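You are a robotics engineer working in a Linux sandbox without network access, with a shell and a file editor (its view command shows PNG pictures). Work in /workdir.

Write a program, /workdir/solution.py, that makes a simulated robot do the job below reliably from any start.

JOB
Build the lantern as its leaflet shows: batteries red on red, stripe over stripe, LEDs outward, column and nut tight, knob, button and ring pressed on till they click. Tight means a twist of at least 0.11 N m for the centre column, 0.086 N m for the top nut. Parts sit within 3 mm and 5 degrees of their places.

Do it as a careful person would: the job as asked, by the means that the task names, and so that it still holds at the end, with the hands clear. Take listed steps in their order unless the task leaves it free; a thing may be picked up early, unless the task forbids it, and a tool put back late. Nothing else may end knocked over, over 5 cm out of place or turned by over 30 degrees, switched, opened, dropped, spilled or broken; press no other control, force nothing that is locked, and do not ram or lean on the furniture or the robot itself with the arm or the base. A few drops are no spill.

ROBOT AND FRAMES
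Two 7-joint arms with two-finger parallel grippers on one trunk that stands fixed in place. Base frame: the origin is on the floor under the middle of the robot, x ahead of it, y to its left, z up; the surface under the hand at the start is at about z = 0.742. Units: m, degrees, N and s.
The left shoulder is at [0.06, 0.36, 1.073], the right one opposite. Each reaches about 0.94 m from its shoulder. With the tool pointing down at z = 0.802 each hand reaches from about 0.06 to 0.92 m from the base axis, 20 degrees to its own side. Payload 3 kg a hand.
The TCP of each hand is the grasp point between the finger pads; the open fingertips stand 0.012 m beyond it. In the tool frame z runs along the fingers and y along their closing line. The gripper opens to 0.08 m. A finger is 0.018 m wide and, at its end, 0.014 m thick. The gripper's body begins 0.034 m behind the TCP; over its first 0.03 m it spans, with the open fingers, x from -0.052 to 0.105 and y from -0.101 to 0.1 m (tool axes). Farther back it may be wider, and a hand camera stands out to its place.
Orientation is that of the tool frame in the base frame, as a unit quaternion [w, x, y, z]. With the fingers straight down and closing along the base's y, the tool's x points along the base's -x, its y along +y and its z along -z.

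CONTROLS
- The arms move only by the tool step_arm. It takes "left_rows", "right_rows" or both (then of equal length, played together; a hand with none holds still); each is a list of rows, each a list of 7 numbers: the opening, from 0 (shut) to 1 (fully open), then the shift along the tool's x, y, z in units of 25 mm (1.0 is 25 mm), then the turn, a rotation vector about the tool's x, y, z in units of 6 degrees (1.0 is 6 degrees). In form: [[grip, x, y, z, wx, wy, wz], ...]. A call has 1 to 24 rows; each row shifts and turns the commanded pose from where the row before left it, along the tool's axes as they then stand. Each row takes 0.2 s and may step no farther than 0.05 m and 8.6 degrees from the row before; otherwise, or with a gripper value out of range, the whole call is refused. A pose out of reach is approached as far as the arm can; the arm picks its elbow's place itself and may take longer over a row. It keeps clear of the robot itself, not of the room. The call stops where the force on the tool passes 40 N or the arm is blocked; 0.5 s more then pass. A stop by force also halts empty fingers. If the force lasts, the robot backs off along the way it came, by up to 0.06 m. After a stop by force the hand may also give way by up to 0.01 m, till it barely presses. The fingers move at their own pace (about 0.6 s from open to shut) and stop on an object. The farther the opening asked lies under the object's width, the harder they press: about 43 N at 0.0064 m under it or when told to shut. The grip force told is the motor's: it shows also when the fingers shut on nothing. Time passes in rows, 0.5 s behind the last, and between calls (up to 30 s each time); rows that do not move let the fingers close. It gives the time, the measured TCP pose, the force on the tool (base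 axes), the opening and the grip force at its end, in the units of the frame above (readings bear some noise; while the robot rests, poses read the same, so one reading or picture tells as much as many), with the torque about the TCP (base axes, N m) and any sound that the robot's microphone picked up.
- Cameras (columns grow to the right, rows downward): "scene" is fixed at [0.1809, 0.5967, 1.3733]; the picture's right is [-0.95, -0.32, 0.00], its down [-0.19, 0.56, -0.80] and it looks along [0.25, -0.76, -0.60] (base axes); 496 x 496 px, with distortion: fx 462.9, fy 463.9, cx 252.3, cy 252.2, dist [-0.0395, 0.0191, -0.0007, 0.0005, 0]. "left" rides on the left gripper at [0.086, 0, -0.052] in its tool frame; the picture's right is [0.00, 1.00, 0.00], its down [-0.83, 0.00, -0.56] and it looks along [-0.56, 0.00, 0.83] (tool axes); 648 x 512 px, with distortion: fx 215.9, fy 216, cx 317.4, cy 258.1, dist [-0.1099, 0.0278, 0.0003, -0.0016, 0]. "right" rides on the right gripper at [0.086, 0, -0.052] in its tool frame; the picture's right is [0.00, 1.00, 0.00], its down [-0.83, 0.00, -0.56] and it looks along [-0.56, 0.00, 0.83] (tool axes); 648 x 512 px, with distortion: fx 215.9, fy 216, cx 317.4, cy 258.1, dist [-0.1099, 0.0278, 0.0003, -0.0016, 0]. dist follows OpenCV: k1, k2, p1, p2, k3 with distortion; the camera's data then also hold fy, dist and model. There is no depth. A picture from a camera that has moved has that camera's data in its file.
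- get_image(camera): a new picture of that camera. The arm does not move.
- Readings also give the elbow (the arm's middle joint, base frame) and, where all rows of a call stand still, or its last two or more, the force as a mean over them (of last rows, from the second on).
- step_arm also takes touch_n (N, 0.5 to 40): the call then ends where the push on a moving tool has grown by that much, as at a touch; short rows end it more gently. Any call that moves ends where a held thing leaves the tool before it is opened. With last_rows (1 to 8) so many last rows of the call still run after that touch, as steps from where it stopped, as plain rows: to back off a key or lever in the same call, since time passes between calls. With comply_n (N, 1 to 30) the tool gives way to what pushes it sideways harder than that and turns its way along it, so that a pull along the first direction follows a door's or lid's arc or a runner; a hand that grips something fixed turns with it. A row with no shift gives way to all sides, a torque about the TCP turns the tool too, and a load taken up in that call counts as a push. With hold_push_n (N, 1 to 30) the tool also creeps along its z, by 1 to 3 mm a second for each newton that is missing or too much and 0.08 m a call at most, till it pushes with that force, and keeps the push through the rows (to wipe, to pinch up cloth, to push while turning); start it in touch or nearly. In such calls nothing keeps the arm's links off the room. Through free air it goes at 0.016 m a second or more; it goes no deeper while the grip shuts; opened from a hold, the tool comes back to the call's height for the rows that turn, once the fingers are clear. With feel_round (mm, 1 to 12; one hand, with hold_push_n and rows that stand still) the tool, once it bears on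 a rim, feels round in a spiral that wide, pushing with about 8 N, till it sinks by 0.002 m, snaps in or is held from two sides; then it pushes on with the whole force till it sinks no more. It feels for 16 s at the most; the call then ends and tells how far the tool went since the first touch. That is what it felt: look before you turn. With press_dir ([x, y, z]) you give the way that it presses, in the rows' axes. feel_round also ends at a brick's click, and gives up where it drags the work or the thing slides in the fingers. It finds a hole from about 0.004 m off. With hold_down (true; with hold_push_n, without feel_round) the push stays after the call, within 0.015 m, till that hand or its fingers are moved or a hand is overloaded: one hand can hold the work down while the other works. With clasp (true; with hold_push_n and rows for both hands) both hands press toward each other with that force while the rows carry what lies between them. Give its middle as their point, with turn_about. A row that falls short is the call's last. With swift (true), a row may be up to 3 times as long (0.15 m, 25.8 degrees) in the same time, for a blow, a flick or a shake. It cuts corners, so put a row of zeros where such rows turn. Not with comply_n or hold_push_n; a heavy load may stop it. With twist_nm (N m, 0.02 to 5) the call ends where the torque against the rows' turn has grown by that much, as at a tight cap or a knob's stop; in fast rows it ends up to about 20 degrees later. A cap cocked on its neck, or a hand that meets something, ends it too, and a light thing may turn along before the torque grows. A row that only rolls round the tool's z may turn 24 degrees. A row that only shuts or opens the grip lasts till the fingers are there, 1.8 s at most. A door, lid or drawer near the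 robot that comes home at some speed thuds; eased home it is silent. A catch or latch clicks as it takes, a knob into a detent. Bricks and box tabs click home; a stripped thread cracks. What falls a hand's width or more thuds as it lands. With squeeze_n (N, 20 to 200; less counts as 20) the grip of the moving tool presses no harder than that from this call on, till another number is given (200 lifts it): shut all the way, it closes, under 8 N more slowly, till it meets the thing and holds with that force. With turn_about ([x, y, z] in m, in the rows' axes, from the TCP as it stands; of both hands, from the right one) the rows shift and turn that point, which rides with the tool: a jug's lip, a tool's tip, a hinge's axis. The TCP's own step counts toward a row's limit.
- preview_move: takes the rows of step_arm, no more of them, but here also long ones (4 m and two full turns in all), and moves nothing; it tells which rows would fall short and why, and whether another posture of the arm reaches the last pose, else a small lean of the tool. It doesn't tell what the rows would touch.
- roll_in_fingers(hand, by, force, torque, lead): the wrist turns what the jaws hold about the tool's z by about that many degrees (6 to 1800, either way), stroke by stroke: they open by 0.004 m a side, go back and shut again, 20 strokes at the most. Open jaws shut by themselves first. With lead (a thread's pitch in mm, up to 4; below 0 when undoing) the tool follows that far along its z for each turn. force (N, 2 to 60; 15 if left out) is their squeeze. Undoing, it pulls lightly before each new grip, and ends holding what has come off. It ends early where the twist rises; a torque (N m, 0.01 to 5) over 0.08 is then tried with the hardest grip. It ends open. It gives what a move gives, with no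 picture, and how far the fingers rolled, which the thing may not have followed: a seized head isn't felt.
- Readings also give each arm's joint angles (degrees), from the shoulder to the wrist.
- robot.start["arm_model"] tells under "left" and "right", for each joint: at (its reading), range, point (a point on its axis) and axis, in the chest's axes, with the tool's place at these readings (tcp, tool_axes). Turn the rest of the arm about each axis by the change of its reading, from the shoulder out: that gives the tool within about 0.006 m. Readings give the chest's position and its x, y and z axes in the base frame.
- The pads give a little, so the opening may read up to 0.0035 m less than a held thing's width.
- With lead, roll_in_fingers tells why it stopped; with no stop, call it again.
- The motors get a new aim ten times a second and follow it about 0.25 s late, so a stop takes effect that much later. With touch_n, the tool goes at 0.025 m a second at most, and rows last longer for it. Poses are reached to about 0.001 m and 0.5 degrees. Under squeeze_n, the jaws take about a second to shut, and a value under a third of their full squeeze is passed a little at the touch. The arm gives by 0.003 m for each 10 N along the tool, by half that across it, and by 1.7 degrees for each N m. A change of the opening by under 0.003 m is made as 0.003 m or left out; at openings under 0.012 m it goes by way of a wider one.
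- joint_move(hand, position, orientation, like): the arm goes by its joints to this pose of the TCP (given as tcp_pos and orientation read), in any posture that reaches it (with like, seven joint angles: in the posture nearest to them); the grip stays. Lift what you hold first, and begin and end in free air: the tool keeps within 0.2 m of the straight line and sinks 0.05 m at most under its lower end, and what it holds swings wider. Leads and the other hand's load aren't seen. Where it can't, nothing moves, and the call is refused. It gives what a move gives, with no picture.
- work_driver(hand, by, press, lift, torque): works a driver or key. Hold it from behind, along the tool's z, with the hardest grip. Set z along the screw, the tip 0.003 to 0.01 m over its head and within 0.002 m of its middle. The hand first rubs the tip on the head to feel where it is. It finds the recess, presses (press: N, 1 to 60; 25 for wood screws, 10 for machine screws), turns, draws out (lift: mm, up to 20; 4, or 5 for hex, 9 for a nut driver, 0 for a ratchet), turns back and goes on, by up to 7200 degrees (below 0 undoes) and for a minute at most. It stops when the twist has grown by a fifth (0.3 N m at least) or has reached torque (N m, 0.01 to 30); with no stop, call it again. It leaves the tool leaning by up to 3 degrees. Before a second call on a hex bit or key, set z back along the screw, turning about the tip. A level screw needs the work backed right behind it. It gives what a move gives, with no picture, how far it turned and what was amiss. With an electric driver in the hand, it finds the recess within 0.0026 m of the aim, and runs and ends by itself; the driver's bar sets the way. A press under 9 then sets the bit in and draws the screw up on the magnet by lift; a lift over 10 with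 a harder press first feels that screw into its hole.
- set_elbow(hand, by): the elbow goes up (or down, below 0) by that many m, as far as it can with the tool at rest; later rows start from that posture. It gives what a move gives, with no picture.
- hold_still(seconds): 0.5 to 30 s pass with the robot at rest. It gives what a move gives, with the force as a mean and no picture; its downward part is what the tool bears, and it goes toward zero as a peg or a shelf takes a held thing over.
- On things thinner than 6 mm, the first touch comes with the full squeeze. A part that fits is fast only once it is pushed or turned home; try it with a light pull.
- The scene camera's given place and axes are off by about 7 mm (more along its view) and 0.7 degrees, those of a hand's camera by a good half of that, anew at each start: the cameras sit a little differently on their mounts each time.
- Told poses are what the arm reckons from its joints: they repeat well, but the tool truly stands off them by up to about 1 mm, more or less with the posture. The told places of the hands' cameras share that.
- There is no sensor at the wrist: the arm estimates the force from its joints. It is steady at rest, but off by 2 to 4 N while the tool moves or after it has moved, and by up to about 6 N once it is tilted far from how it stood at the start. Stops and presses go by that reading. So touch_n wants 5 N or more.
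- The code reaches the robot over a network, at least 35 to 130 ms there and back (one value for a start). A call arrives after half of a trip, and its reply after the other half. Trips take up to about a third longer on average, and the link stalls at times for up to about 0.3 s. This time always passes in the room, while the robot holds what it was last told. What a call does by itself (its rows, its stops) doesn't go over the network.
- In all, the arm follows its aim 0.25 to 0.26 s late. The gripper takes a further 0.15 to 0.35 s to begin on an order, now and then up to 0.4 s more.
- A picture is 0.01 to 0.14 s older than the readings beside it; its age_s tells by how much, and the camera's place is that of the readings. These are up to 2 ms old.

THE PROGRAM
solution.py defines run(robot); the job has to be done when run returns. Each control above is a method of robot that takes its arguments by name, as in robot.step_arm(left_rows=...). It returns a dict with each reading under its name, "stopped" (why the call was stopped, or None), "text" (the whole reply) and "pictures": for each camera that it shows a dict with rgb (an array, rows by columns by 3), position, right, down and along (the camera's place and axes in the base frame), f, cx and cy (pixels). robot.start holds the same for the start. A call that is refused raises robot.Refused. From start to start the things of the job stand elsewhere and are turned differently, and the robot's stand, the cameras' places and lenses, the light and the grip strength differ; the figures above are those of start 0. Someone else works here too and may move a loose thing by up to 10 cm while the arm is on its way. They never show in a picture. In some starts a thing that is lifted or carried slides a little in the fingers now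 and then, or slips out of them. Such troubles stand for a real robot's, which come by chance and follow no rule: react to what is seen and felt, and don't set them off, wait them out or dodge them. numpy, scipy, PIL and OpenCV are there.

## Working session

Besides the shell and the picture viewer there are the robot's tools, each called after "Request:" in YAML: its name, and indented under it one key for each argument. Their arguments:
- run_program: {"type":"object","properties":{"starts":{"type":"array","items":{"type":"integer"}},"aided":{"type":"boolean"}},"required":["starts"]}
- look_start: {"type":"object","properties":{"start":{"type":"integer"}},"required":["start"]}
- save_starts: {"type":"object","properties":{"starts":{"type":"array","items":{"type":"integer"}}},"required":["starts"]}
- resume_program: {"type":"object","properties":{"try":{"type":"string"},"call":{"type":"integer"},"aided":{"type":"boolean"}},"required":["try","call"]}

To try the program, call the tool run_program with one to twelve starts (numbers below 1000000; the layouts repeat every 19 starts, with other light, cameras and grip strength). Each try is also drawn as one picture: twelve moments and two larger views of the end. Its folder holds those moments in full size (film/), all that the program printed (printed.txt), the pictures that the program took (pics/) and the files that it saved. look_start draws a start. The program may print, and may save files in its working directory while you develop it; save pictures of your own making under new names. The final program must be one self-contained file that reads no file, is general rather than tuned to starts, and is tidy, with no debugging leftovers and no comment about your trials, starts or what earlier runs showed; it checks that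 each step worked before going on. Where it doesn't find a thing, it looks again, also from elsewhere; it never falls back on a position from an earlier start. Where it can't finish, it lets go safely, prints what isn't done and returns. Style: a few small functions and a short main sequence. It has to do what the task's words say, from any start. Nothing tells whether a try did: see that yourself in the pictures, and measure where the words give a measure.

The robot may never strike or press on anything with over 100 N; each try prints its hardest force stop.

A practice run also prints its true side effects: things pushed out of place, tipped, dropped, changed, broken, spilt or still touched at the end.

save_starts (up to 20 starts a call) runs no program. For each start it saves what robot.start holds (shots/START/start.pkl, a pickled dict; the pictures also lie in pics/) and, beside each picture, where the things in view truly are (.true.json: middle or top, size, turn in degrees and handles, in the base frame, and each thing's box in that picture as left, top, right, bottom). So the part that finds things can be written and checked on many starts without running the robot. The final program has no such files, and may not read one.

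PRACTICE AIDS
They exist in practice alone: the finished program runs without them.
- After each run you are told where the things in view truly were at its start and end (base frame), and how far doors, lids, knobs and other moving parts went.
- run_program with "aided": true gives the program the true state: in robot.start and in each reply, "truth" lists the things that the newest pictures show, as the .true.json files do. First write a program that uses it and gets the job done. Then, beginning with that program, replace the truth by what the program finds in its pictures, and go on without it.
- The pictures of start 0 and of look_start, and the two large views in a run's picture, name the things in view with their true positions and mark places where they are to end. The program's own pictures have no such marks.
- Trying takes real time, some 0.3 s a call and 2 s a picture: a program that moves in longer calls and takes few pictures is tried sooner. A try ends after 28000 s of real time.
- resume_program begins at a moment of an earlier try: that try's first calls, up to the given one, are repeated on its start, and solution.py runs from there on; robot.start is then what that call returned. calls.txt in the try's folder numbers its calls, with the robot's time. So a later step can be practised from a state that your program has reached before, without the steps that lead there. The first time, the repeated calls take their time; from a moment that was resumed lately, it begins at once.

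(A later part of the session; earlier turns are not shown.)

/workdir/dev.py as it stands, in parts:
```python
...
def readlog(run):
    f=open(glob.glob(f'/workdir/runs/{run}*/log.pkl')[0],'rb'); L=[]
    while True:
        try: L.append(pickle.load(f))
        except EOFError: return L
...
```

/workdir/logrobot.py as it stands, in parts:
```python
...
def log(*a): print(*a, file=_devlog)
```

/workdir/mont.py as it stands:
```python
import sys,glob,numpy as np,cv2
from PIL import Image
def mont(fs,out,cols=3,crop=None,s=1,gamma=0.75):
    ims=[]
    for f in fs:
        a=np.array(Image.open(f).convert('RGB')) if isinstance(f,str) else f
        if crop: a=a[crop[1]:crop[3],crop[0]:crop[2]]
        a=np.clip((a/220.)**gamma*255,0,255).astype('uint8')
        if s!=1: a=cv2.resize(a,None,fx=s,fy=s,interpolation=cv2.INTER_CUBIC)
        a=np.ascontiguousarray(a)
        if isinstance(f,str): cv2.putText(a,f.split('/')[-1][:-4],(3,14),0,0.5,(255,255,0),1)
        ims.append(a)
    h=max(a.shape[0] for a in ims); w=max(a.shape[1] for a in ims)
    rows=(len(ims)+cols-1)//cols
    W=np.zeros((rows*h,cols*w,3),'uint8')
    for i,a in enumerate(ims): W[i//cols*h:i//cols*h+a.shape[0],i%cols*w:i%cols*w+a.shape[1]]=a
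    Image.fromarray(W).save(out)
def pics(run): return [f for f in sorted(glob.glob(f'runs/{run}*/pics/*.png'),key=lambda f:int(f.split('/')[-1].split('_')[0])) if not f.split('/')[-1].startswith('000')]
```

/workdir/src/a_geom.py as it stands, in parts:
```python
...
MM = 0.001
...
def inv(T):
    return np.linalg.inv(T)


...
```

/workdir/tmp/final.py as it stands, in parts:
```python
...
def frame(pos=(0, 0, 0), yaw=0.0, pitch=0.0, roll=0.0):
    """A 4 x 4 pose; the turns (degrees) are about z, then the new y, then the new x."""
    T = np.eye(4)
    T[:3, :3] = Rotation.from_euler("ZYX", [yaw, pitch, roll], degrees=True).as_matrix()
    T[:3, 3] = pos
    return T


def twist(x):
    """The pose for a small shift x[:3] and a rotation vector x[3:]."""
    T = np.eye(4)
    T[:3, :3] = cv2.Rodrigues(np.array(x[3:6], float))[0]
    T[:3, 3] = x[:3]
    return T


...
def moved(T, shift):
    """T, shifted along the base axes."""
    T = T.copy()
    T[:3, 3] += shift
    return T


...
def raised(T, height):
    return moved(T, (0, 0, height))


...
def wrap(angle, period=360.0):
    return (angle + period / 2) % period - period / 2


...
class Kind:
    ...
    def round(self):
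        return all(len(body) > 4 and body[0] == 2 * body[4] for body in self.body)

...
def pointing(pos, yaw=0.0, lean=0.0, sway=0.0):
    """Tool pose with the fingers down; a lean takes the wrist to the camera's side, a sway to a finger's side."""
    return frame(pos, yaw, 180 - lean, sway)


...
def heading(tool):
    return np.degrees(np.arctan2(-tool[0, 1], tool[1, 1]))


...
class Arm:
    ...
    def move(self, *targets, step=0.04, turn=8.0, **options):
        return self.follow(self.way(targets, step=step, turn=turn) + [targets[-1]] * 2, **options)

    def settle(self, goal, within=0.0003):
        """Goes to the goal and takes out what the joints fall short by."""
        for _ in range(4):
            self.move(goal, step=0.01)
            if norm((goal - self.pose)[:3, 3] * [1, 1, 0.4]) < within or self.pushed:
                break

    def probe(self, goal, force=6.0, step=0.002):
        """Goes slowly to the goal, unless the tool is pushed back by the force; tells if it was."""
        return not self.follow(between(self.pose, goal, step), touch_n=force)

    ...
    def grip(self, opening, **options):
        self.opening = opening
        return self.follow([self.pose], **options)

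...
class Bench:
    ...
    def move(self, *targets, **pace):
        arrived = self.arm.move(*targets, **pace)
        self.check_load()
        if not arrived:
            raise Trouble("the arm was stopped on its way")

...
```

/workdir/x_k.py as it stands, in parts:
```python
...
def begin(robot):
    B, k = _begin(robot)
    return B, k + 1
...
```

```bash
cd /workdir && cat dev.py | head -70; cat > fs.py <<'E'
"""fs.py run: where the force stops happened"""
from dev import *
for r in sys.argv[1:]:
    L=readlog(r)
    for i,(n,kw,x) in enumerate(L):
        if i and ('passed its limit' in x['text'] or 'blocked' in x['text']):
            side='left' if 'left_rows' in kw or kw.get('hand')=='left' else 'right'
            print(r,i,n,x['t'],[l for l in x['text'].split('\n') if 'limit' in l or 'blocked' in l][0][:300])
            for j in range(i-4,i+3):
                n,kw,x=L[j]; rows=kw.get(side+'_rows'); print('   ',j,n,x['t'],np.round(np.array(x[side+'_tcp_pos'])*1000,1),x[side+'_orientation'],x[side+'_force'],x[side+'_gripper_width'],rows and (len(rows),np.round(np.sum(rows,0)[1:]*[25,25,25,6,6,6],1)),{k:v for k,v in kw.items() if 'rows' not in k},(x['stopped'] or '')[:50])
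E
python3 fs.py 043_start94 043_start81 043_start88 | cut -c1-330
```

```text
import glob, json, pickle, sys
from PIL import Image
for _f in sorted(glob.glob('/workdir/src/[a-y]_*.py')):
    exec(compile(open(_f).read(), _f, 'exec'))
from mont import mont, pics
from cam import load
np.set_printoptions(precision=2,suppress=True,linewidth=170)
def draw(view, pieces, to_cam, half=110, s=4, centre=None):
    allp=np.vstack([p for p,_ in pieces])
    uv=view.pixels(apply(to_cam,allp)); c=(uv.min(0)+uv.max(0))/2 if centre is None else np.array(centre)
    M=np.array([[s,0,s*(half-c[0])],[0,s,s*(half-c[1])]],float)
    im=cv2.warpAffine(np.ascontiguousarray(view.image[...,:3]),M,(int(2*half*s),int(2*half*s)),flags=cv2.INTER_CUBIC)
    im=np.clip((np.clip(im,0,255)/230.)**0.7*255,0,255).astype('uint8')
    for corners,col in pieces:
        p,uv,n=outline(view,corners,to_cam)
        for a in uv@M[:,:2].T+M[:,2]:
            if np.all(abs(a)<5000): cv2.circle(im,tuple(int(round(v)) for v in a),1,(255,0,255),-1)
    return im
def readlog(run):
    f=open(glob.glob(f'/workdir/runs/{run}*/log.pkl')[0],'rb'); L=[]
    while True:
        try: L.append(pickle.load(f))
        except EOFError: return L
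def pose_of(rep,side):
    w,x,y,z=rep[side+'_orientation']; T=frame(rep[side+'_tcp_pos']); T[:3,:3]=Rotation.from_quat([x,y,z,w]).as_matrix(); return T
def views_of(run):
    L=readlog(run); out=[]; I=[i for i,l in enumerate(L) if l[0]=='get_image']
    M={}
    for f,n in zip(pics(run)[-len(I):],I):
        _,side=f.split('/')[-1][:-4].split('_')
        if side=='scene': continue
        k=n-1
        while side+'_tcp_pos' not in L[k][2]: k-=1
        v=View(load(f),pose_of(L[k][2],side),L[k][2][side+'_gripper_width'],CAMERA); v.side=side; v.n=n; v.file=f
        out.append(v)
    for name,n,d in notes(run):
        if name=='mounts':
            for v in out: v.mount=d[v.side]
    return L,out
def vec(T): return np.r_[T[:3,3]*1000,Rotation.from_matrix(T[:3,:3]).as_rotvec(degrees=True)]
def notes(run):
    out=[]
    for g in glob.glob(f'/workdir/runs/{run}*/notes.pkl')[:1]:
        f=open(g,'rb')
        while True:
            try: out.append(pickle.load(f))
            except EOFError: break
    return out
def log(*a): print(*a)
def bench_of(run, label=None):
    S=[d for k,n,d in notes(run) if k=='state' and label in (None,d['label'])][-1]
    class R: start={**readlog('011')[0][2], **S['start']}
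    B=Bench(R); B.scene.update(S['scene']); B.built=S['built']; B.fallen=S.get('fallen',set()); B.arm=B.arms[S['arm']]
    return B
def top_view(B, out='tmp/m.png', tools=(), s=1.3):
    im=np.full((int(900*s),int(600*s),3),255,'uint8')
    f=lambda p:(np.c_[(p[:,0]-0.25)*1000,(0.35-p[:,1])*1000]*s).round().astype(np.int32)
    for n,p in B.scene.items():
        if n=='mat': cv2.polylines(im,[f(apply(p,block(666,830,0)))],True,(0,0,255)); continue
        for c in covers_of(n,p) or [apply(p,kind_of(n).corners)]: cv2.polylines(im,[cv2.convexHull(f(c))],True,(0,0,0))
    for t,o in tools:
        for q in f(apply(t,hand_points(o)[hand_points(o)[:,2]>-0.1])): cv2.circle(im,tuple(map(int,q)),0,(255,0,0))
    Image.fromarray(np.ascontiguousarray(np.rot90(im))).save(out)
043_start94 303 step_arm 592.8 stopped in row 1 (left hand): the force on the tool passed its limit at 116 N (the readings are from after the stop); the commanded pose is now the measured one
    299 step_arm 587.5 [479.   78.1 758. ] [-0.003, 0.866, 0.5, -0.002] [-0.2, 0.3, -0.5] 0.0241 (3, array([ 0. ,  0.4, -0.1,  0. ,  0.2,  0.5])) {} 
    300 step_arm 588.6 [479.4  77.4 757.9] [0.0, 0.866, 0.5, 0.003] [-0.7, 0.4, -0.6] 0.0241 (3, array([-0. ,  0.3, -0. , -0.4,  0. , -0.1])) {} 
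    301 step_arm 590.6 [479.3  78.  754.1] [0.001, 0.866, 0.501, -0.002] [-0.3, 0.6, -0.4] 0.0241 (8, array([ 0.4, -0.4,  7.9,  0.2, -0.3, -0.1])) {'touch_n': 6.0} stopped in row 7 (left hand): the force on the too
    302 step_arm 591.7 [479.1  77.7 754.2] [0.0, 0.866, 0.5, 0.003] [-0.1, 0.6, -0.7] 0.0241 (3, array([-0.1,  0. , -0.2, -0. ,  0.3,  0. ])) {} 
    303 step_arm 592.8 [479.6  77.2 755.8] [-0.001, 0.866, 0.5, 0.003] [0.6, 1.8, 0.8] 0.0 (1, array([ 0.,  0.,  0., -0.,  0.,  0.])) {'squeeze_n': 200} stopped in row 1 (left hand): the force on the too
    304 step_arm 593.8 [479.5  77.2 755.7] [-0.001, 0.866, 0.5, 0.003] [0.8, 1.2, -0.3] 0.0241 (1, array([-0., -0.,  0.,  0., -0., -0.])) {} 
    305 step_arm 594.9 [479.5  77.2 755.8] [0.0, 0.866, 0.5, 0.002] [0.9, 1.1, 0.3] 0.0 (1, array([-0.,  0.,  0.,  0., -0., -0.])) {'squeeze_n': 200} 
043_start81 594 step_arm 1556.8 stopped in row 3 (left hand): the force on the tool passed its limit at 40 N (the readings are from after the stop); the commanded pose is now the measured one
    590 step_arm 1550.5 [ 466.6 -139.2  982.4] [0.001, 0.725, 0.689, 0.002] [-0.8, 0.6, -0.4] 0.0 (3, array([ 0.3, -0.4,  0. , -0.2,  0.2,  0.1])) {} 
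    591 step_arm 1551.7 [ 467.5 -138.7  982.2] [0.001, 0.725, 0.689, 0.002] [-0.8, 1.0, -0.1] 0.0 (3, array([ 0. ,  0.9, -0.1,  0.2, -0.1,  0.1])) {} 
    592 step_arm 1553.9 [ 467.4 -139.1  976.4] [0.0, 0.725, 0.689, -0.002] [0.9, 1.5, 0.0] 0.0 (14, array([-0.5, -0. , 13.7,  0.2, -0.1,  0.1])) {'touch_n': 6.0} stopped in row 8 (left hand): the force on the too
    593 step_arm 1555.7 [ 468.6 -139.9  975.8] [0.004, 0.725, 0.689, -0.003] [0.1, 2.6, 14.9] 0.0 (6, array([ 0.,  0., -0.,  0., -0., -0.])) {'hold_push_n': 15} 
    594 step_arm 1556.8 [ 469.1 -140.7  974.7] [0.005, 0.725, 0.689, -0.003] [1.2, 1.1, -1.1] 0.0101 (6, array([-0.,  0., -0., -0., -0.,  0.])) {'hold_push_n': 22} stopped in row 3 (left hand): the force on the too
    595 step_arm 1559.3 [ 468.9 -140.8 1014.6] [0.005, 0.725, 0.689, -0.003] [-0.3, -0.2, -0.5] 0.0 (10, array([ -0.4,   0.1, -40. ,   0. ,   0. ,  -0. ])) {} Traceback (most recent call last):
  File "/workdir/fs.py", line 10, in <module>
    n,kw,x=L[j]; rows=kw.get(side+'_rows'); print('   ',j,n,x['t'],np.round(np.array(x[side+'_tcp_pos'])*1000,1),x[side+'_orientation'],x[side+'_force'],x[side+'_gripper_width'],rows and (len(rows),np.round(np.sum(rows,0)[1:]*[25,25,25,6,6,6],1)),{k:v for k,v in kw.items() if 'rows' not in k},(x['stopped'] or '')[:50])
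                                                            ~^^^^^
KeyError: 't'
```

```bash
cd /workdir && sed -i "s/n,kw,x=L\[j\]; rows/n,kw,x=L[j]\n                if 't' not in x or side+'_tcp_pos' not in x: continue\n                rows/" fs.py && python3 fs.py 043_start88 | cut -c1-330; grep -n -A28 "LOST board" runs/043_start94/dev.txt | cut -c1-220 | head -70
```

```text
043_start88 326 step_arm 605.6 stopped in row 11 (left hand): the force on the tool passed its limit at 40 N (the readings are from after the stop); the commanded pose is now the measured one
    322 step_arm 599.2 [467.1 165.4 753.9] [-0.002, 0.104, 0.995, -0.002] [-2.8, -3.7, 0.0] 0.0 (8, array([-0.4, -0.3,  7.8, -0.3, -0.2,  0.2])) {'touch_n': 6.0} stopped in row 7 (left hand): the force on the too
    323 step_arm 600.3 [467.2 165.4 753.9] [-0.002, 0.104, 0.995, -0.002] [-2.9, -3.6, 0.2] 0.0 (3, array([-0. ,  0. ,  0.3, -0. ,  0. ,  0. ])) {} 
    324 step_arm 601.8 [471.  154.3 754. ] [-0.002, 0.104, 0.995, -0.002] [0.2, -4.9, -0.7] 0.0 (24, array([-47.6, -83.2,   0.4,  -0.2,  -0.2,   0.1])) {'touch_n': 12} stopped in row 5 (left hand): the force on the too
    325 step_arm 603.0 [471.  154.4 753.8] [-0.002, 0.104, 0.995, -0.002] [-0.1, -4.9, -0.7] 0.0 (3, array([ 0. , -0. , -0.1, -0. ,  0. ,  0. ])) {} 
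    326 step_arm 605.6 [481.4 121.3 753.7] [0.0, 0.106, 0.994, 0.0] [0.3, -0.3, -2.3] 0.0025 (24, array([-45.9, -80.6,  -0.1,  -0.2,  -0.2,   0.2])) {'touch_n': 12} stopped in row 11 (left hand): the force on the to
    327 step_arm 606.7 [481.  121.5 754.9] [0.0, 0.106, 0.994, 0.0] [0.1, -0.2, -2.4] 0.0 (3, array([ 0. ,  0. , -0.9,  0. ,  0. ,  0. ])) {} 
    328 step_arm 611.1 [502.5  51.2 754.7] [0.0, 0.106, 0.994, 0.0] [-1.1, -0.1, -0.4] 0.0 (19, array([-37. , -63.8,   0.3,  -0. ,  -0. ,  -0.1])) {'touch_n': 12} 
124:LOST board 2 [485.2   75.8  956.    61.11 168.94   0.54] 0.0 548.7
125-lost: the board 2 slipped out of the fingers
126-flat? 217 193 509
127-look for board 2 [0.48 0.08] 3 0.38 [489.27  95.25 742.8   90.69  52.42 -90.69] [471.8   64.92 743.1 ] 90
128-plan board 2 0.77 True
129-floor [0.02 0.08 0.1 ] [-0.3  0.6 -0.4]
130-gripped board 2 left 0.0 [479.5   77.2  755.8  155.88  90.     0.36] [ 20.   30.5  11.2 133.  -19.5  17.8 -71.7] 594.9
131-lost: the board 2 was missed by the fingers
132-flat? 212 196 516
133-look for board 2 [0.49 0.1 ] 3 0.38 [490.38  94.95 742.8   91.88  51.28 -91.88] [472.    65.16 743.1 ] 90
134-plan board 2 0.07 True
135-shift board 2 4.71 (array([-11.2,  -0. ,   9. ,  -0. ,  90. ,   0. ]), np.float64(2.0816681711721685e-14))
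136-floor [0.05 0.01 0.5 ] [0.1 1.  0.2]
137-gripped board 2 left 12.9 [485.7   87.4  754.5  156.72  88.07  -0.18] [ 17.4  30.9  12.2 133.  -20.3  17.6 -74. ] 637.1
138-table board 2 [743.04 332.58 754.   155.88  90.    -0.  ] [ 0.46 -0.48  0.1 ]
139-lost: the board 2 has to be found again
140-flat? 213 193 516
141-look for board 2 [0.75 0.34] 3 0.37 [747.78 339.86 742.8   90.74  52.37 -90.74] [730.27 309.55 743.1 ] 90
142-plan board 2 1.23 True
143-floor [ 0.83 -0.48  0.1 ] [ 0.4 -0.4 -0.4]
144-gripped board 2 left 12.9 [ 733.3   314.1   754.1  -155.58  -90.29   -0.54] [  -6.2   49.3   11.1   94.6  -14.3   37.2 -107.2] 698.8
145-meeting 1.41
146-gripped board 2 right 1.7 [ 619.9    67.   1059.   -134.97   -0.     -0.  ] [  36.2   19.5   -5.7  102.4   58.1   48.1 -185.9] 725.3
147-handed [ 620.1    99.5  1042.6   100.66  100.97  -41.68] [ -18.4   12.2   36.4  117.    49.2   50.1 -105.1] [-1.1  2.7 -1. ] [ 1.8 -0.3 -0.8] 0.0129 None
148-  now home [ 480.1   360.1  1380.1     0.18  180.      0.18] [ -0.3 -16.9   0.3  90.5   0.  106.4  -0.2] None 735.2
149-lantern deck [0.63 0.92 0.13] 0.71
150-lower board 2 [0. 0.] True high 0.3 [-0.14  0.23] [0.  0.6 1.8] [ 61.3  16.4 -18.9 134.7  10.4  30.1 -55.6]
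151-   truth [('ern base', [430, -20], -90.0, 0, 0), ('ed board', [430, -4], 179.0, 0, 50), ('ed board', [445, -19], 90.0, 0, 50), ('ed board', [430, -34], 0.0, 0, 50), ('ed board', [415, -19], -90.0, 0, 50), ('retainer'
152-== state board 4 call 379 t 754 cpu 60
```

```bash
cd /workdir && grep -h -B3 -A1 "^gripped board" runs/0[34]*/dev.txt | grep -B3 -A1 -v "xx" >/dev/null; for d in runs/03[5-9]* runs/04*; do awk -v d=${d#runs/} '/^floor/{f=$0; k=NR} /^gripped board/{ if (NR-k<=2) print d, $2,$3,$4,$5, f}' $d/dev.txt; done | cut -c1-160
```

```text
035_start39 board 3 left 68.9 floor [0.21 0.15 1.2 ] [ 1.7  1.1 -0.2]
035_start39 board 3 left 13.0 floor [-0.45 -0.16  1.  ] [0.6 0.7 1.5]
035_start39 board 3 left 13.0 floor [-0.47  0.5   0.8 ] [-0.7  2.8  0.2]
035_start39 board 3 left 13.0 floor [ 0.35 -0.06  1.1 ] [1.8 1.  0.3]
035_start39 board 3 left 13.0 floor [-0.63 -0.49  0.8 ] [0.9 2.5 1.2]
035_start39 board 3 right 13.0 floor [-0.28 -0.05  0.5 ] [-1.4 -1.9 -1.3]
035_start39 board 3 right 13.0 floor [ 0.33 -0.18  0.4 ] [-2.6 -0.3 -2.7]
035_start39 board 3 right 13.0 floor [ 0.95 -0.11  0.5 ] [-1.  -0.5 -2.3]
036_start39 board 3 left 13.0 floor [-0.78  0.87  1.2 ] [3.3 0.2 1. ]
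036_start39 board 3 left 13.0 floor [0.16 0.1  1.  ] [0.7 2.5 0.6]
036_start39 board 3 left 13.2 floor [-0.25 -0.04  1.  ] [2.  2.  0.7]
036_start39 board 3 left 13.0 floor [ 0.55 -0.5   0.9 ] [0.5 1.2 1.3]
036_start39 board 3 left 13.0 floor [-0.21  0.5   1.  ] [ 0.1  1.7 -0.5]
036_start39 board 3 left 13.2 floor [ 0.21 -0.5   0.8 ] [-0.5  2.2 -0.5]
036_start39 board 3 left 13.0 floor [ 0.17 -0.03  0.8 ] [ 1.3 -0.4  1.3]
036_start39 board 3 left 13.0 floor [-0.29  0.16  0.9 ] [-0.3  1.6 -0.1]
036_start39 board 3 left 13.2 floor [-0.65 -0.18  0.8 ] [1.2 1.7 0.5]
036_start39 board 3 left 13.0 floor [ 0.15 -0.22  1.  ] [1.1 2.4 2.3]
036_start39 board 3 left 13.0 floor [-0.03 -0.14  0.9 ] [0.1 2.  0.4]
036_start39 board 3 left 13.2 floor [-0.13  0.22  0.8 ] [1.8 1.7 0.6]
038_start56 board 1 left 13.0 floor [-0.24 -0.04  0.5 ] [0.4 2.1 1.1]
042_start71 board 4 left 1.1 floor [-0.03  0.03  0.03] [-2.5  1.7  0.1]
042_start71 board 4 left 69.5 floor [ 0.8  -0.31 -0.16] [-1.4  0.1 -0.1]
042_start71 board 4 left 69.5 floor [ 0.6  -0.08  0.33] [-1.3 -1.4 -0.3]
042_start71 board 4 left 69.3 floor [ 0.34 -0.4   0.04] [-2.6 -0.2  0.7]
042_start71 board 4 left 69.5 floor [ 0.08 -0.1   0.12] [ 0.1 -0.6  0.4]
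042_start71 board 4 left 69.5 floor [ 0.58 -0.46  0.21] [-0.7  0.  -0.3]
042_start71 board 4 left 69.5 floor [-0.02 -0.45  0.37] [-1.5  1.5  0. ]
042_start71 board 4 left 69.5 floor [-0.62  0.93  0.3 ] [-0.5 -0.1  0.7]
042_start71 board 4 left 69.5 floor [ 0.41 -0.46  0.22] [ 1.  -0.5  0.3]
042_start71 board 4 left 69.5 floor [0.34 0.11 0.34] [-0.2 -0.8 -0.8]
042_start71 board 4 left 69.5 floor [ 0.28 -0.09  0.07] [-1.6 -0.2  1.2]
042_start71 board 4 left 69.5 floor [0.45 0.32 0.08] [-0.1 -1.1 -1.4]
042_start71 board 4 left 69.5 floor [0.04 0.19 0.09] [-0.2  0.   1.6]
042_start71 board 4 left 69.5 floor [ 0.26 -0.32  0.22] [-1.2 -0.4  1.1]
042_start71 board 4 left 69.3 floor [ 0.49 -0.45 -0.28] [-0.6 -0.3 -2. ]
042_start71 board 4 left 69.5 floor [0.28 0.81 0.12] [-0.6 -0.2  1.9]
043_start71 board 2 left 0.0 floor [-0.56 -0.61 -0.1 ] [-1.  -0.4  2. ]
043_start71 board 2 left 69.0 floor [-0.25 -0.54  0.15] [-1.  -0.5  2.1]
043_start71 board 2 left 69.0 floor [0.22 0.01 0.27] [-0.5 -0.5  1.6]
043_start71 board 2 left 69.0 floor [0.51 0.19 0.24] [-2.4  0.   1.6]
043_start71 board 2 left 12.9 floor [0.52 1.09 0.4 ] [-0.6  0.5 -0.7]
043_start88 board 1 left 68.9 floor [-0.02  0.01 -0.4 ] [-0.7 -0.2  0.1]
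043_start88 board 1 left 12.9 floor [ 0.6   0.24 -0.5 ] [-0.7 -3.  -1.8]
043_start94 board 2 left 0.0 floor [0.02 0.08 0.1 ] [-0.3  0.6 -0.4]
043_start94 board 2 left 12.9 floor [0.05 0.01 0.5 ] [0.1 1.  0.2]
043_start94 board 2 left 12.9 floor [ 0.83 -0.48  0.1 ] [ 0.4 -0.4 -0.4]
```

```bash
cd /workdir && python3 - <<'E'
from dev import *
L=readlog('043_start81')
for j in (593,594,595): print(j,L[j][2]['text'][:900].replace('\n',' | '),'\n')
E
grep -h -A4 "^press ring" runs/04[0-3]*/dev.txt | grep "press" | cut -c1-100 | awk '/^press/{printf "\n"} /pressed/{printf "%s:%s ", $2, $NF}' | sort | uniq -c; grep -n -A22 "LOST board" runs/043_start88/dev.txt | cut -c1-200
```

```text
593 t: 1555.7 | left_tcp_pos: [0.4686, -0.1399, 0.9758] | left_orientation: [0.004, 0.725, 0.689, -0.003] | left_force: [0.1, 2.6, 14.9] | left_mean force: [0.14, 2.62, 13.18] | left_torque: [0.04, 0.03, 0.18] | left_gripper_width: 0.0 | left_grasp_force: 25.9 | left_joint angles: [73.2, 23.9, -25.2, 103.0, 12.5, 55.2, -50.1] | left_elbow: [0.151, 0.182, 1.332] | right_tcp_pos: [0.4795, -0.36, 1.3799] | right_orientation: [-0.001, -0.001, 1.0, 0.0] | right_force: [-1.5, -0.2, -0.6] | right_mean force: [-1.53, -0.19, -0.62] | right_torque: [0.07, -0.1, -0.06] | right_gripper_width: 0.027 | right_grasp_force: 0.0 | right_joint angles: [-1.1, -16.9, 0.8, 90.5, 0.2, 106.5, -0.4] | right_elbow: [0.047, -0.3589, 1.3989] | left joints allow a turn about the tool's z of: [170.0, -190.0] | chest position: [-0.0005, 0.0, 1.0731] | chest axes: [[1.0, 0.0, 0.0003], [0.0, 1.0, -0.0001], [-0.0003, 0.0001, 1.0]] 

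594 t: 1556.8 | left_tcp_pos: [0.4691, -0.1407, 0.9747] | left_orientation: [0.005, 0.725, 0.689, -0.003] | left_force: [1.2, 1.1, -1.1] | left_mean force: [0.53, 2.33, 18.57] | left_torque: [0.08, 0.07, 0.02] | left_gripper_width: 0.0101 | left_grasp_force: 0.0 | left_joint angles: [72.9, 24.1, -24.9, 102.9, 12.5, 55.1, -50.1] | left_elbow: [0.1509, 0.1821, 1.3309] | right_tcp_pos: [0.4799, -0.3601, 1.3797] | right_orientation: [-0.001, -0.001, 1.0, 0.0] | right_force: [-1.1, -0.2, -1.0] | right_mean force: [-1.53, -0.18, -0.61] | right_torque: [0.03, -0.05, -0.02] | right_gripper_width: 0.027 | right_grasp_force: 0.2 | right_joint angles: [-1.1, -16.9, 0.8, 90.5, 0.2, 106.5, -0.4] | right_elbow: [0.047, -0.3589, 1.3989] | left joints allow a turn about the tool's z of: [170.0, -190.0] | chest position: [-0.0002, -0.0001, 1.0731] | chest axes: [[1.0, 0.0, 0.0], [0.0, 1.0, 0.0], [0.0, 0.0, 1.0]] | heard: snap | stops so far: 1, the hard 

595 t: 1559.3 | left_tcp_pos: [0.4689, -0.1408, 1.0146] | left_orientation: [0.005, 0.725, 0.689, -0.003] | left_force: [-0.3, -0.2, -0.5] | left_mean force: [-0.26, -0.14, -0.46] | left_torque: [0.2, -0.21, -0.27] | left_gripper_width: 0.0 | left_grasp_force: 0.1 | left_joint angles: [72.9, 21.3, -25.1, 100.7, 10.7, 59.7, -48.9] | left_elbow: [0.148, 0.1941, 1.34] | right_tcp_pos: [0.4798, -0.3601, 1.3798] | right_orientation: [-0.001, -0.001, 1.0, 0.0] | right_force: [-0.8, -0.1, -1.3] | right_mean force: [-0.78, -0.12, -1.3] | right_torque: [0.01, 0.0, -0.01] | right_gripper_width: 0.027 | right_grasp_force: 0.1 | right_joint angles: [-1.1, -16.9, 0.8, 90.5, 0.2, 106.5, -0.4] | right_elbow: [0.047, -0.3589, 1.3989] | left joints allow a turn about the tool's z of: [170.0, -190.0] | chest position: [-0.0002, -0.0001, 1.0731] | chest axes: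 [[1.0, 0.0, 0.0], [0.0, 1.0, 0.0], [0.0, 0.0, 1.0]] | stops so far: 1, the hardest at 40 N 

      1 
      1 15:-0.6] 22:snap 
     25 15:] 22:snap 
      7 15:snap 
130:LOST board 1 [496.6  149.5  956.5  -61.64 168.75  -0.18] 0.0 552.8
131-lost: the board 1 slipped out of the fingers
132-flat? 170 229 524
133-look for board 1 [0.5  0.15] 3 0.44 [486.3  154.06 742.77  54.9   72.82 -55.71] [497.01 120.82 745.19] 87
134-plan board 1 -0.84 False
135-shift board 1 -1.0 None
136-push board 1 ('left', array([466.93, 165.54, 754.  ,  18.99, 179.  ,  -0.  ]), array([  36.86, -114.2 ,   -0.  ]))
137-floor [ 0.17 -0.14 -0.1 ] [-2.8 -3.7  0. ]
138-pushed [  4.07 -11.24   0.  ] [ 0.2 -4.9 -0.7] True
139-pushed [ 14.47 -44.24  -0.3 ] [ 0.3 -0.3 -2.3] True
140-pushed [  35.57 -114.34    0.7 ] [-1.1 -0.1 -0.4] False
141-lost: the board 1 has to be found again
142-swing 0.076 [  -6.5   25.9   41.2  123.7  -27.    39.6 -141.5] [ 521.5    39.8   873.   -178.38   23.2     0.18]
143-  now 0.056 [   2.1   23.2   32.5  124.1  -20.3   37.9 -146. ] [ 522.     39.4   872.6  -178.41   23.02    0.18] None
144-flat? 233 229 529
145-look for board 1 [0.52 0.04] 3 0.43 [505.64 147.5  742.8   69.42  69.19 -69.42] [505.52 112.5  743.1 ] 90
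146-plan board 1 -0.84 False
147-shift board 1 -1.0 None
148-push board 1 ('left', array([ 496.71,  167.73,  754.  , -180.  ,    0.3 ,    0.  ]), array([  -0.4, -120. ,   -0. ]))
149-floor [0.19 0.37 0.  ] [ 1.2 -1.5  0.5]
150-pushed [   0.09 -120.83    0.1 ] [-0.7  1.1 -1.5] False
151-lost: the board 1 has to be found again
152-swing 0.059 [   2.3   22.9   34.2  125.4  -20.9   37.2 -145.6] [505.4   26.4  871.9  177.84 -26.25   0.  ]
```

```bash
cd /workdir && cat mk.py harness.py; cat x_drop.py | head -40
```

```text
"""mk.py [-e exp.py] [run label]: builds the dev solution.py, from a saved state if given"""
import sys,glob,pickle
args=sys.argv[1:]; exp=''
if args[:1]==['-e']: exp=open(args[1]).read(); args=args[2:]
src=''.join(open(f).read()+'\n' for f in sorted(glob.glob('/workdir/src/[a-y]_*.py')))
src+=open('/workdir/logrobot.py').read()+open('/workdir/harness.py').read()
if args:
    d=glob.glob(f'/workdir/runs/{args[0]}*')[0]
    f=open(d+'/notes.pkl','rb'); found=None
    while True:
        try: name,n,data=pickle.load(f)
        except EOFError: break
        if name=='state' and data['label']==args[1]: found=data
    if len(args)>2: found['n']=int(args[2])
    src+='STATE = %r\n'%pickle.dumps(found).hex()
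    print('resume',d.split('/')[-1],'call',found['n'])
src+=exp
compile(src,'solution.py','exec')
open('/workdir/solution.py','w').write(src)
import traceback as _tb
STATE = None; COUNT = 99
def save_state(B, k, given=None):
    label = STEPS[k - 1][1] if k else 'survey'
    same = [s[1] for s in STEPS]
    if k and same.count(label) > 1: label += ' %d' % same[:k].count(label)
    label = given or label
    B.robot.note('state', dict(load=B.load and vars(B.load), label=label, k=k, scene=dict(B.scene), built=B.built, fallen=B.fallen, arm=B.arms.index(B.arm),
        arms=[dict(mount=a.mount, opening=a.opening) for a in B.arms],
        start={k: B.robot.start[k] for k in ('arm_model', 'chest position')}, n=B.robot.n))
    B.robot.note('mounts', {a.side: a.mount for a in B.arms})
    log('== state', label, 'call', B.robot.n, 't %.0f' % B.arm.reply['t'], 'cpu %.0f' % time.process_time())
def begin(robot):
    robot = Logged(robot)
    if STATE is None:
        B = Bench(robot); B.survey(); save_state(B, 0); return B, 0
    S = _pickle.loads(bytes.fromhex(STATE))
    robot.start = {**S['start'], **robot.start}; robot.n = S['n']
    if 'left_tcp_pos' not in robot.start: robot.start.update(robot.hold_still(seconds=0.5))
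    B = Bench(robot); B.scene.update(S['scene']); B.built = S['built']; B.fallen = S.get('fallen', set()); B.arm = B.arms[S['arm']]
    for a, d in zip(B.arms, S['arms']): a.mount, a.opening = d['mount'], d['opening']
    B.robot.note('mounts', {a.side: a.mount for a in B.arms})
    return B, S['k']
def tell(B, *names):
    rep = B.robot.get_image(camera='scene')
    log('   truth', [(t['name'][-8:], [round(v * 1000) for v in t['centre'][:2]], t['yaw'], t['tilt'], round((t['foot_top_z'][0] - TABLE) * 1000))
                       for t in rep.get('truth', []) if any(n in t['name'] for n in names)], 'mine', vec(B.scene['base'])[[0, 1, 5]])
def run(robot):
    B, first = begin(robot); k = first
    try:
        for k in range(first, min(len(STEPS), first + COUNT)):
            step, *details = STEPS[k]
            step(B, *details)
            if 'truth' in B.arm.reply: tell(B, 'lantern base', details[0].rstrip(' 1234'))
            save_state(B, k + 1)
        B.park()
        print('ALL DONE')
    except Exception:
        print('FAILED', STEPS[k][1], 'at call', B.robot.n); _tb.print_exc(limit=-2, file=__import__('sys').stdout); say(B.arm); B.arm.look(); save_state(B, k, 'failed')
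def run(robot):
    B, first = begin(robot)
    rng = np.random.default_rng(int(abs(B.scene['base'][0, 3]) * 1e4))
    TR = {'board': 'led board', 'rod': 'guard rod'}
    for name in ['board 1', 'board 3', 'rod 1', 'rod 3', 'column', 'battery 1', 'button', 'knob', 'nut', 'retainer', 'globe', 'ring']:
        try:
            st = next(s for s in STEPS if s[1] == name)
            targets = [raised(B.scene['base'] @ p, 0.05) for p in st[2]]
            way = plan(B, name, targets, snug=('base',))
            if way.worth < 0.1: log('skip', name); continue
            take(B, name, way); arm = B.arm
            goal = raised(B.scene['base'] @ st[2][way.target] @ inv(B.load.pose), part_of(name).over * MM)
            if name in ('board 1', 'rod 1'):
                arm.grip(arm.width + 0.004); arm.follow([arm.pose] * 3)
            else:
                up = raised(arm.pose, max(0, goal[2, 3] - arm.pose[2, 3], 0.05))
                up = raised(up, max(0, 0.88 - up[2, 3]))
                B.move(up)
                end = moved(up, (goal - up)[:3, 3] * [1, 1, 0] * rng.uniform(0.3, 0.6))
                poses = between(up, end, 0.02)[:20]; rows = [arm.row(a, b) for a, b in zip([arm.pose] + poses, poses)]
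                for r in rows[-3:]: r[0] = min(1, (arm.width + 0.004) / 0.08)
                arm.opening = rows[-1][0] * 0.08
                arm.read(B.robot.step_arm(**{arm.side + '_rows': rows})); arm.follow([arm.pose] * 3)
            at = arm.pose[:3, 3].copy(); foot = (arm.pose @ B.load.pose)[2, 3] - TABLE
            B.load = None; old = B.scene.pop(name)
            B.travel(pointing((at[0], at[1], LOOKOUT), arm.chain.bearing(arm.pose), -15))
            rep = B.robot.get_image(camera=arm.side)
            log('drop', name, 'at', (at[:2] * 1000).round(), 'foot %.0f' % (foot * 1000), [(t['name'][-5:], (np.array(t['centre']) * 1000 - [*at[:2] * 1000, 742]).round(), t['yaw'], t['tilt']) for t in rep['truth'] if name.split()[0] in t['name'] and ('retainer' in t['name']) == (name == 'retainer') and (t['tilt'] > 3 or name[:3] not in ('boa', 'rod'))])
            B.scene[name] = raised(old, -0.3)
        except Exception as e:
            log('failed', name, repr(e)); B.load = None; B.arm.grip(0.08); B.arm.move(raised(B.arm.pose, 0.05))
    for arm in B.arms:
        B.use(arm)
        for x, y, yaw in SURVEY[arm.side]:
            B.travel(pointing((x, y, LOOKOUT), yaw, -15)); arm.look()
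    B.park(); save_state(B, 0)
```

```bash
cd /workdir && grep "== state" runs/043_start94/dev.txt | sed -n 9,14p; sed -n 288,304p runs/043_start94/calls.txt | cut -c1-120; cat > x_pinch.py <<'E'
def run(robot):
    B, first = begin(robot); arm = B.arm = B.arms[0]; rng = np.random.default_rng(1)
    pose = twist([0.48927, 0.09525, 0.7428, *np.radians([90.69, 52.42, -90.69])])
    base = arm.pose.copy(); along = pose[:3, 2]
    spot = pointing((0.4793, 0.078, 0.754), heading(arm.pose))
    res = {}
    for rep in range(8):
        for dz, sq in itertools.product((-0.3, 0.2, 0.5), (200, 20)):
            goal = moved(spot, along * rng.uniform(-0.012, 0.012) * (1, 1, 0)) @ frame((0, rng.uniform(-0.0012, 0.0012), 0))
            arm.opening = 0.0235
            arm.settle(raised(goal, 0.004))
            arm.probe(raised(goal, -0.004), step=0.001)
            floor = (arm.pose - goal)[2, 3]
            goal = raised(goal, floor + dz * MM)
            arm.settle(goal, 0.0006)
            z, f0 = arm.pose[2, 3], arm.force
            ok = arm.grip(0, squeeze_n=sq); w = arm.width; stop = (arm.reply['stopped'] or '')[-75:-50] + str([l[60:90] for l in arm.reply['text'].split('\n') if 'its limit' in l])
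            arm.move(raised(arm.pose, 0.006), step=0.003); w2 = arm.width
            arm.probe(raised(goal, -0.002), step=0.001)
            arm.grip(0.0235)
            log(dz, sq, 'floor', round(floor * 1000, 1), 'z', round(z * 1000, 1), f0, ok, round(w * 1000, 1), round(w2 * 1000, 1), stop)
            res.setdefault((dz, sq), []).append(int(w2 > 0.011))
            if w2 > 0.011: spot = spot @ frame((0, (inv(spot) @ goal)[1, 3], 0))
    print(res)
E
python3 mk.py -e x_pinch.py 043_start94 "board 1" 298
```

```text
== state button call 196 t 387 cpu 34
== state knob call 219 t 426 cpu 35
== state board 1 call 236 t 458 cpu 35
== state board 2 call 256 t 494 cpu 36
== state board 3 call 273 t 528 cpu 36
== state board 4 call 379 t 754 cpu 60
288 561.3 s step_arm
289 561.4 s get_image
290 565.6 s step_arm
291 566.8 s step_arm
292 566.8 s get_image
293 578.3 s step_arm
294 580.2 s step_arm
295 581.6 s step_arm
296 584.0 s step_arm
297 585.1 s step_arm
298 586.3 s step_arm
299 587.5 s step_arm
300 588.6 s step_arm
301 590.6 s step_arm
302 591.7 s step_arm
303 592.8 s step_arm
304 593.8 s step_arm
resume 043_start94 call 298
```

Request:
resume_program:
  try: "043_start94"
  call: 298
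  aided: true

```text
start 94: the program ran to its end; ended at 1264 s after 477 calls; force stops 2, the hardest at 66 N; side effects: lantern board2 is still touched; picture: runs/044_start94/film.png
truly, at the start (base frame, m): lantern base middle [0.563, 0.032, 0.752], turned -77.0 degrees; battery middle [0.78, 0.283, 0.759], turned 15.0 degrees; battery middle [0.388, 0.333, 0.759], turned -16.0 degrees; lantern deck middle [0.513, 0.384, 0.768], turned 86.0 degrees; led board middle [0.591, 0.368, 0.783], turned -90.0 degrees; led board middle [0.589, 0.326, 0.783], turned -90.0 degrees; led board middle [0.589, 0.284, 0.783], turned -90.0 degrees; led board middle [0.589, 0.242, 0.783], turned -90.0 degrees; guard rod middle [0.615, -0.11, 0.794], turned -90.0 degrees; guard rod middle [0.615, -0.152, 0.794], turned -90.0 degrees; guard rod middle [0.615, -0.194, 0.794], turned -90.0 degrees; guard rod middle [0.615, -0.236, 0.794], turned -90.0 degrees; board retainer middle [0.559, -0.164, 0.749], turned -61.0 degrees; clear globe middle [0.426, -0.353, 0.788], turned 166.0 degrees; lantern hood middle [0.349, -0.198, 0.756], turned 14.0 degrees; dimmer knob middle [0.344, 0.019, 0.749], turned -143.0 degrees
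truly, at the end (base frame, m): lantern base middle [0.43, -0.021, 0.752], turned -91.0 degrees; battery middle [0.45, -0.021, 0.765], turned -91.0 degrees; battery middle [0.411, -0.02, 0.765], turned -91.0 degrees; lantern deck middle [0.43, -0.021, 0.778], turned -91.0 degrees; led board middle [0.43, -0.008, 0.827], turned 179.0 degrees; led board middle [0.486, 0.06, 0.743], turned 139.0 degrees; led board middle [0.43, -0.034, 0.827], turned -1.0 degrees; led board middle [0.415, -0.021, 0.827], turned -91.0 degrees; guard rod middle [0.615, -0.11, 0.794], turned -90.0 degrees; guard rod middle [0.615, -0.152, 0.794], turned -90.0 degrees; guard rod middle [0.615, -0.194, 0.794], turned -90.0 degrees; guard rod middle [0.615, -0.236, 0.794], turned -90.0 degrees; board retainer middle [0.559, -0.164, 0.749], turned -61.0 degrees; clear globe middle [0.426, -0.353, 0.788], turned 166.0 degrees; lantern hood middle [0.349, -0.198, 0.756], turned 14.0 degrees; dimmer knob middle [0.39, -0.021, 0.795], turned -99.0 degrees
{(-0.3, 200): [0, 0, 0, 0, 0, 0, 0, 0], (-0.3, 20): [0, 0, 0, 0, 0, 0, 0, 0], (0.2, 200): [0, 0, 0, 0, 0, 0, 0, 0], (0.2, 20): [0, 0, 0, 0, 0, 0, 0, 0], (0.5, 200): [0, 0, 0, 0, 0, 0, 0, 0], (0.5, 20): [0, 0, 0, 0, 0, 0, 0, 0]}
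```

```bash
cd /workdir && head -20 runs/044_start94/dev.txt | cut -c1-200; python3 - <<'E'
from dev import *
L=readlog('043_start94')
for j in range(286,304):
    n,kw,x=L[j]
    if n=='get_image': print(j,[(t['name'],t['centre'],t['yaw'],t['tilt'],t['size'] if 'size' in t else None,t['foot_top_z']) for t in x.get('truth',[]) if t['name']=='led board' and t['tilt']>20])
E
```

```text
-0.3 200 floor 0.2 z 754.2 [-0.2  0.   0.7] True 0.0 0.0 []
-0.3 20 floor 1.8 z 755.7 [-1.3  1.2  2.7] True 0.0 0.0 []
0.2 200 floor 1.8 z 756.1 [-0.6  0.6 -0.6] True 0.0 0.0 []
0.2 20 floor 1.9 z 756.0 [-0.9  1.3 -0.8] True 0.0 0.0 []
0.5 200 floor 1.9 z 756.0 [-0.3  1.4 -0.1] True 0.0 0.0 []
0.5 20 floor 1.7 z 755.8 [ 0.4  1.2 -0.6] True 0.0 0.0 []
-0.3 200 floor 1.8 z 755.7 [0.2 1.3 0.1] True 0.0 0.0 []
-0.3 20 floor 1.7 z 755.7 [-0.1  0.2 -0.5] True 0.0 0.0 []
0.2 200 floor 1.6 z 755.6 [0.4 0.8 0. ] True 0.0 0.0 []
0.2 20 floor 1.8 z 756.7 [-0.9 -0.4 -1.3] True 0.0 0.0 []
0.5 200 floor 1.5 z 755.6 [-0.2  1.2 -0.2] True 0.0 0.0 []
0.5 20 floor 1.9 z 756.0 [-0.3  1.1 -0.6] True 0.0 0.0 []
-0.3 200 floor 1.8 z 755.7 [-0.3  2.7  1.8] True 0.0 0.0 []
-0.3 20 floor 1.8 z 755.8 [0.3 0.9 0.2] True 0.0 0.0 []
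0.2 200 floor 1.7 z 755.8 [-0.1  0.6 -1. ] True 0.0 0.0 []
0.2 20 floor 1.8 z 755.9 [-0.3  0.1 -0.1] True 0.0 0.0 []
0.5 200 floor 1.8 z 755.8 [-0.1 -0.5 -0.3] True 0.0 0.0 []
0.5 20 floor 1.7 z 756.2 [-0.5  0.9 -0.6] True 0.0 0.0 []
-0.3 200 floor 1.5 z 755.6 [-0.4 -0.4  0.8] True 0.0 0.0 []
-0.3 20 floor 1.8 z 755.9 [-0.4 -0.4  3.7] True 0.0 0.0 []
286 [('led board', [0.472, 0.064, 0.743], 150.0, 90, [0.014, 0.002, 0.07], [0.742, 0.744])]
289 [('led board', [0.472, 0.064, 0.743], 150.0, 90, [0.014, 0.002, 0.07], [0.742, 0.744])]
292 [('led board', [0.472, 0.064, 0.743], 150.0, 90, [0.014, 0.002, 0.07], [0.742, 0.744])]
```

```bash
cd /workdir && cat > x_pinch.py <<'E'
def run(robot):
    B, first = begin(robot); arm = B.arm = B.arms[0]; rng = np.random.default_rng(1)
    res = {}
    for rep in range(8):
        for dz, sq in itertools.product((0.2, -0.3, 0.5), (20, 200)):
            arm.opening = 0.0235
            arm.move(raised(arm.pose, 0.78 - arm.pose[2, 3]))
            t = [t for t in B.robot.get_image(camera='left')['truth'] if t['name'] == 'led board' and t['tilt'] > 20][0]
            yaw = heading(arm.pose) + wrap(t['yaw'] + 90 - heading(arm.pose), 180)
            along = rng.uniform(0.003, 0.016)
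            goal = pointing((*t['centre'][:2], 0.754), yaw) @ frame((along, rng.uniform(-0.0005, 0.0005), 0))
            arm.move(raised(goal, 0.012))
            arm.settle(raised(goal, 0.004))
            arm.probe(raised(goal, -0.004), step=0.001)
            floor = (arm.pose - goal)[2, 3]
            goal = raised(goal, floor + dz * MM)
            arm.settle(goal, 0.0006)
            z, f0, tilt = arm.pose[2, 3], arm.force, np.degrees(arm.pose[2, :2])
            ok = arm.grip(0, squeeze_n=sq); w = arm.width; stop = str([l[75:95] for l in arm.reply['text'].split('\n') if 'its limit' in l])
            arm.move(raised(arm.pose, 0.004), step=0.003); w2 = arm.width
            if w2 > 0.011: arm.probe(raised(goal, -0.002), step=0.001)
            arm.grip(0.0235)
            log(dz, sq, t['centre'][:2], t['yaw'], round(along * 1000), 'floor', round(floor * 1000, 1), 'z', round(z * 1000, 1), f0, tilt, ok, round(w * 1000, 1), round(w2 * 1000, 1), stop)
            res.setdefault((dz, sq), []).append(int(w2 > 0.011))
    print(res)
E
python3 mk.py -e x_pinch.py 043_start94 "board 1" 298
```

```text
resume 043_start94 call 298
```

Request:
resume_program:
  try: "043_start94"
  call: 298
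  aided: true

```text
start 94: the program ran to its end; ended at 1312 s after 594 calls; force stops 2, the hardest at 171 N; side effects: none; picture: runs/045_start94/film.png
truly, at the start (base frame, m): lantern base middle [0.563, 0.032, 0.752], turned -77.0 degrees; battery middle [0.78, 0.283, 0.759], turned 15.0 degrees; battery middle [0.388, 0.333, 0.759], turned -16.0 degrees; lantern deck middle [0.513, 0.384, 0.768], turned 86.0 degrees; led board middle [0.591, 0.368, 0.783], turned -90.0 degrees; led board middle [0.589, 0.326, 0.783], turned -90.0 degrees; led board middle [0.589, 0.284, 0.783], turned -90.0 degrees; led board middle [0.589, 0.242, 0.783], turned -90.0 degrees; guard rod middle [0.615, -0.11, 0.794], turned -90.0 degrees; guard rod middle [0.615, -0.152, 0.794], turned -90.0 degrees; guard rod middle [0.615, -0.194, 0.794], turned -90.0 degrees; guard rod middle [0.615, -0.236, 0.794], turned -90.0 degrees; board retainer middle [0.559, -0.164, 0.749], turned -61.0 degrees; clear globe middle [0.426, -0.353, 0.788], turned 166.0 degrees; lantern hood middle [0.349, -0.198, 0.756], turned 14.0 degrees; dimmer knob middle [0.344, 0.019, 0.749], turned -143.0 degrees
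truly, at the end (base frame, m): lantern base middle [0.43, -0.021, 0.752], turned -91.0 degrees; lantern deck middle [0.43, -0.021, 0.778], turned -91.0 degrees; led board middle [0.43, -0.006, 0.827], turned 179.0 degrees; led board middle [0.493, 0.055, 0.743], turned 153.0 degrees; led board middle [0.43, -0.036, 0.827], turned -1.0 degrees; led board middle [0.415, -0.021, 0.827], turned -91.0 degrees; guard rod middle [0.615, -0.236, 0.794], turned -90.0 degrees; board retainer middle [0.559, -0.164, 0.749], turned -61.0 degrees; clear globe middle [0.426, -0.353, 0.788], turned 166.0 degrees; lantern hood middle [0.349, -0.198, 0.756], turned 14.0 degrees; dimmer knob middle [0.39, -0.02, 0.795], turned -99.0 degrees; switch button middle [0.47, -0.022, 0.795], turned -107.0 degrees; centre column middle [0.615, -0.282, 0.836], turned -90.0 degrees; top nut middle [0.64, 0.156, 0.748], turned -144.0 degrees; hanging ring middle [0.467, -0.272, 0.748], turned 162.0 degrees; lantern leaflet middle [0.78, -0.055, 0.875], turned -91.0 degrees
{(0.2, 20): [1, 1, 1, 1, 0, 1, 1, 1], (0.2, 200): [0, 1, 1, 1, 1, 1, 1, 1], (-0.3, 20): [1, 0, 1, 1, 1, 1, 1, 1], (-0.3, 200): [1, 1, 1, 1, 1, 1, 1, 1], (0.5, 20): [1, 0, 1, 1, 1, 1, 1, 1], (0.5, 200): [0, 1, 1, 1, 0, 0, 1, 1]}
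```

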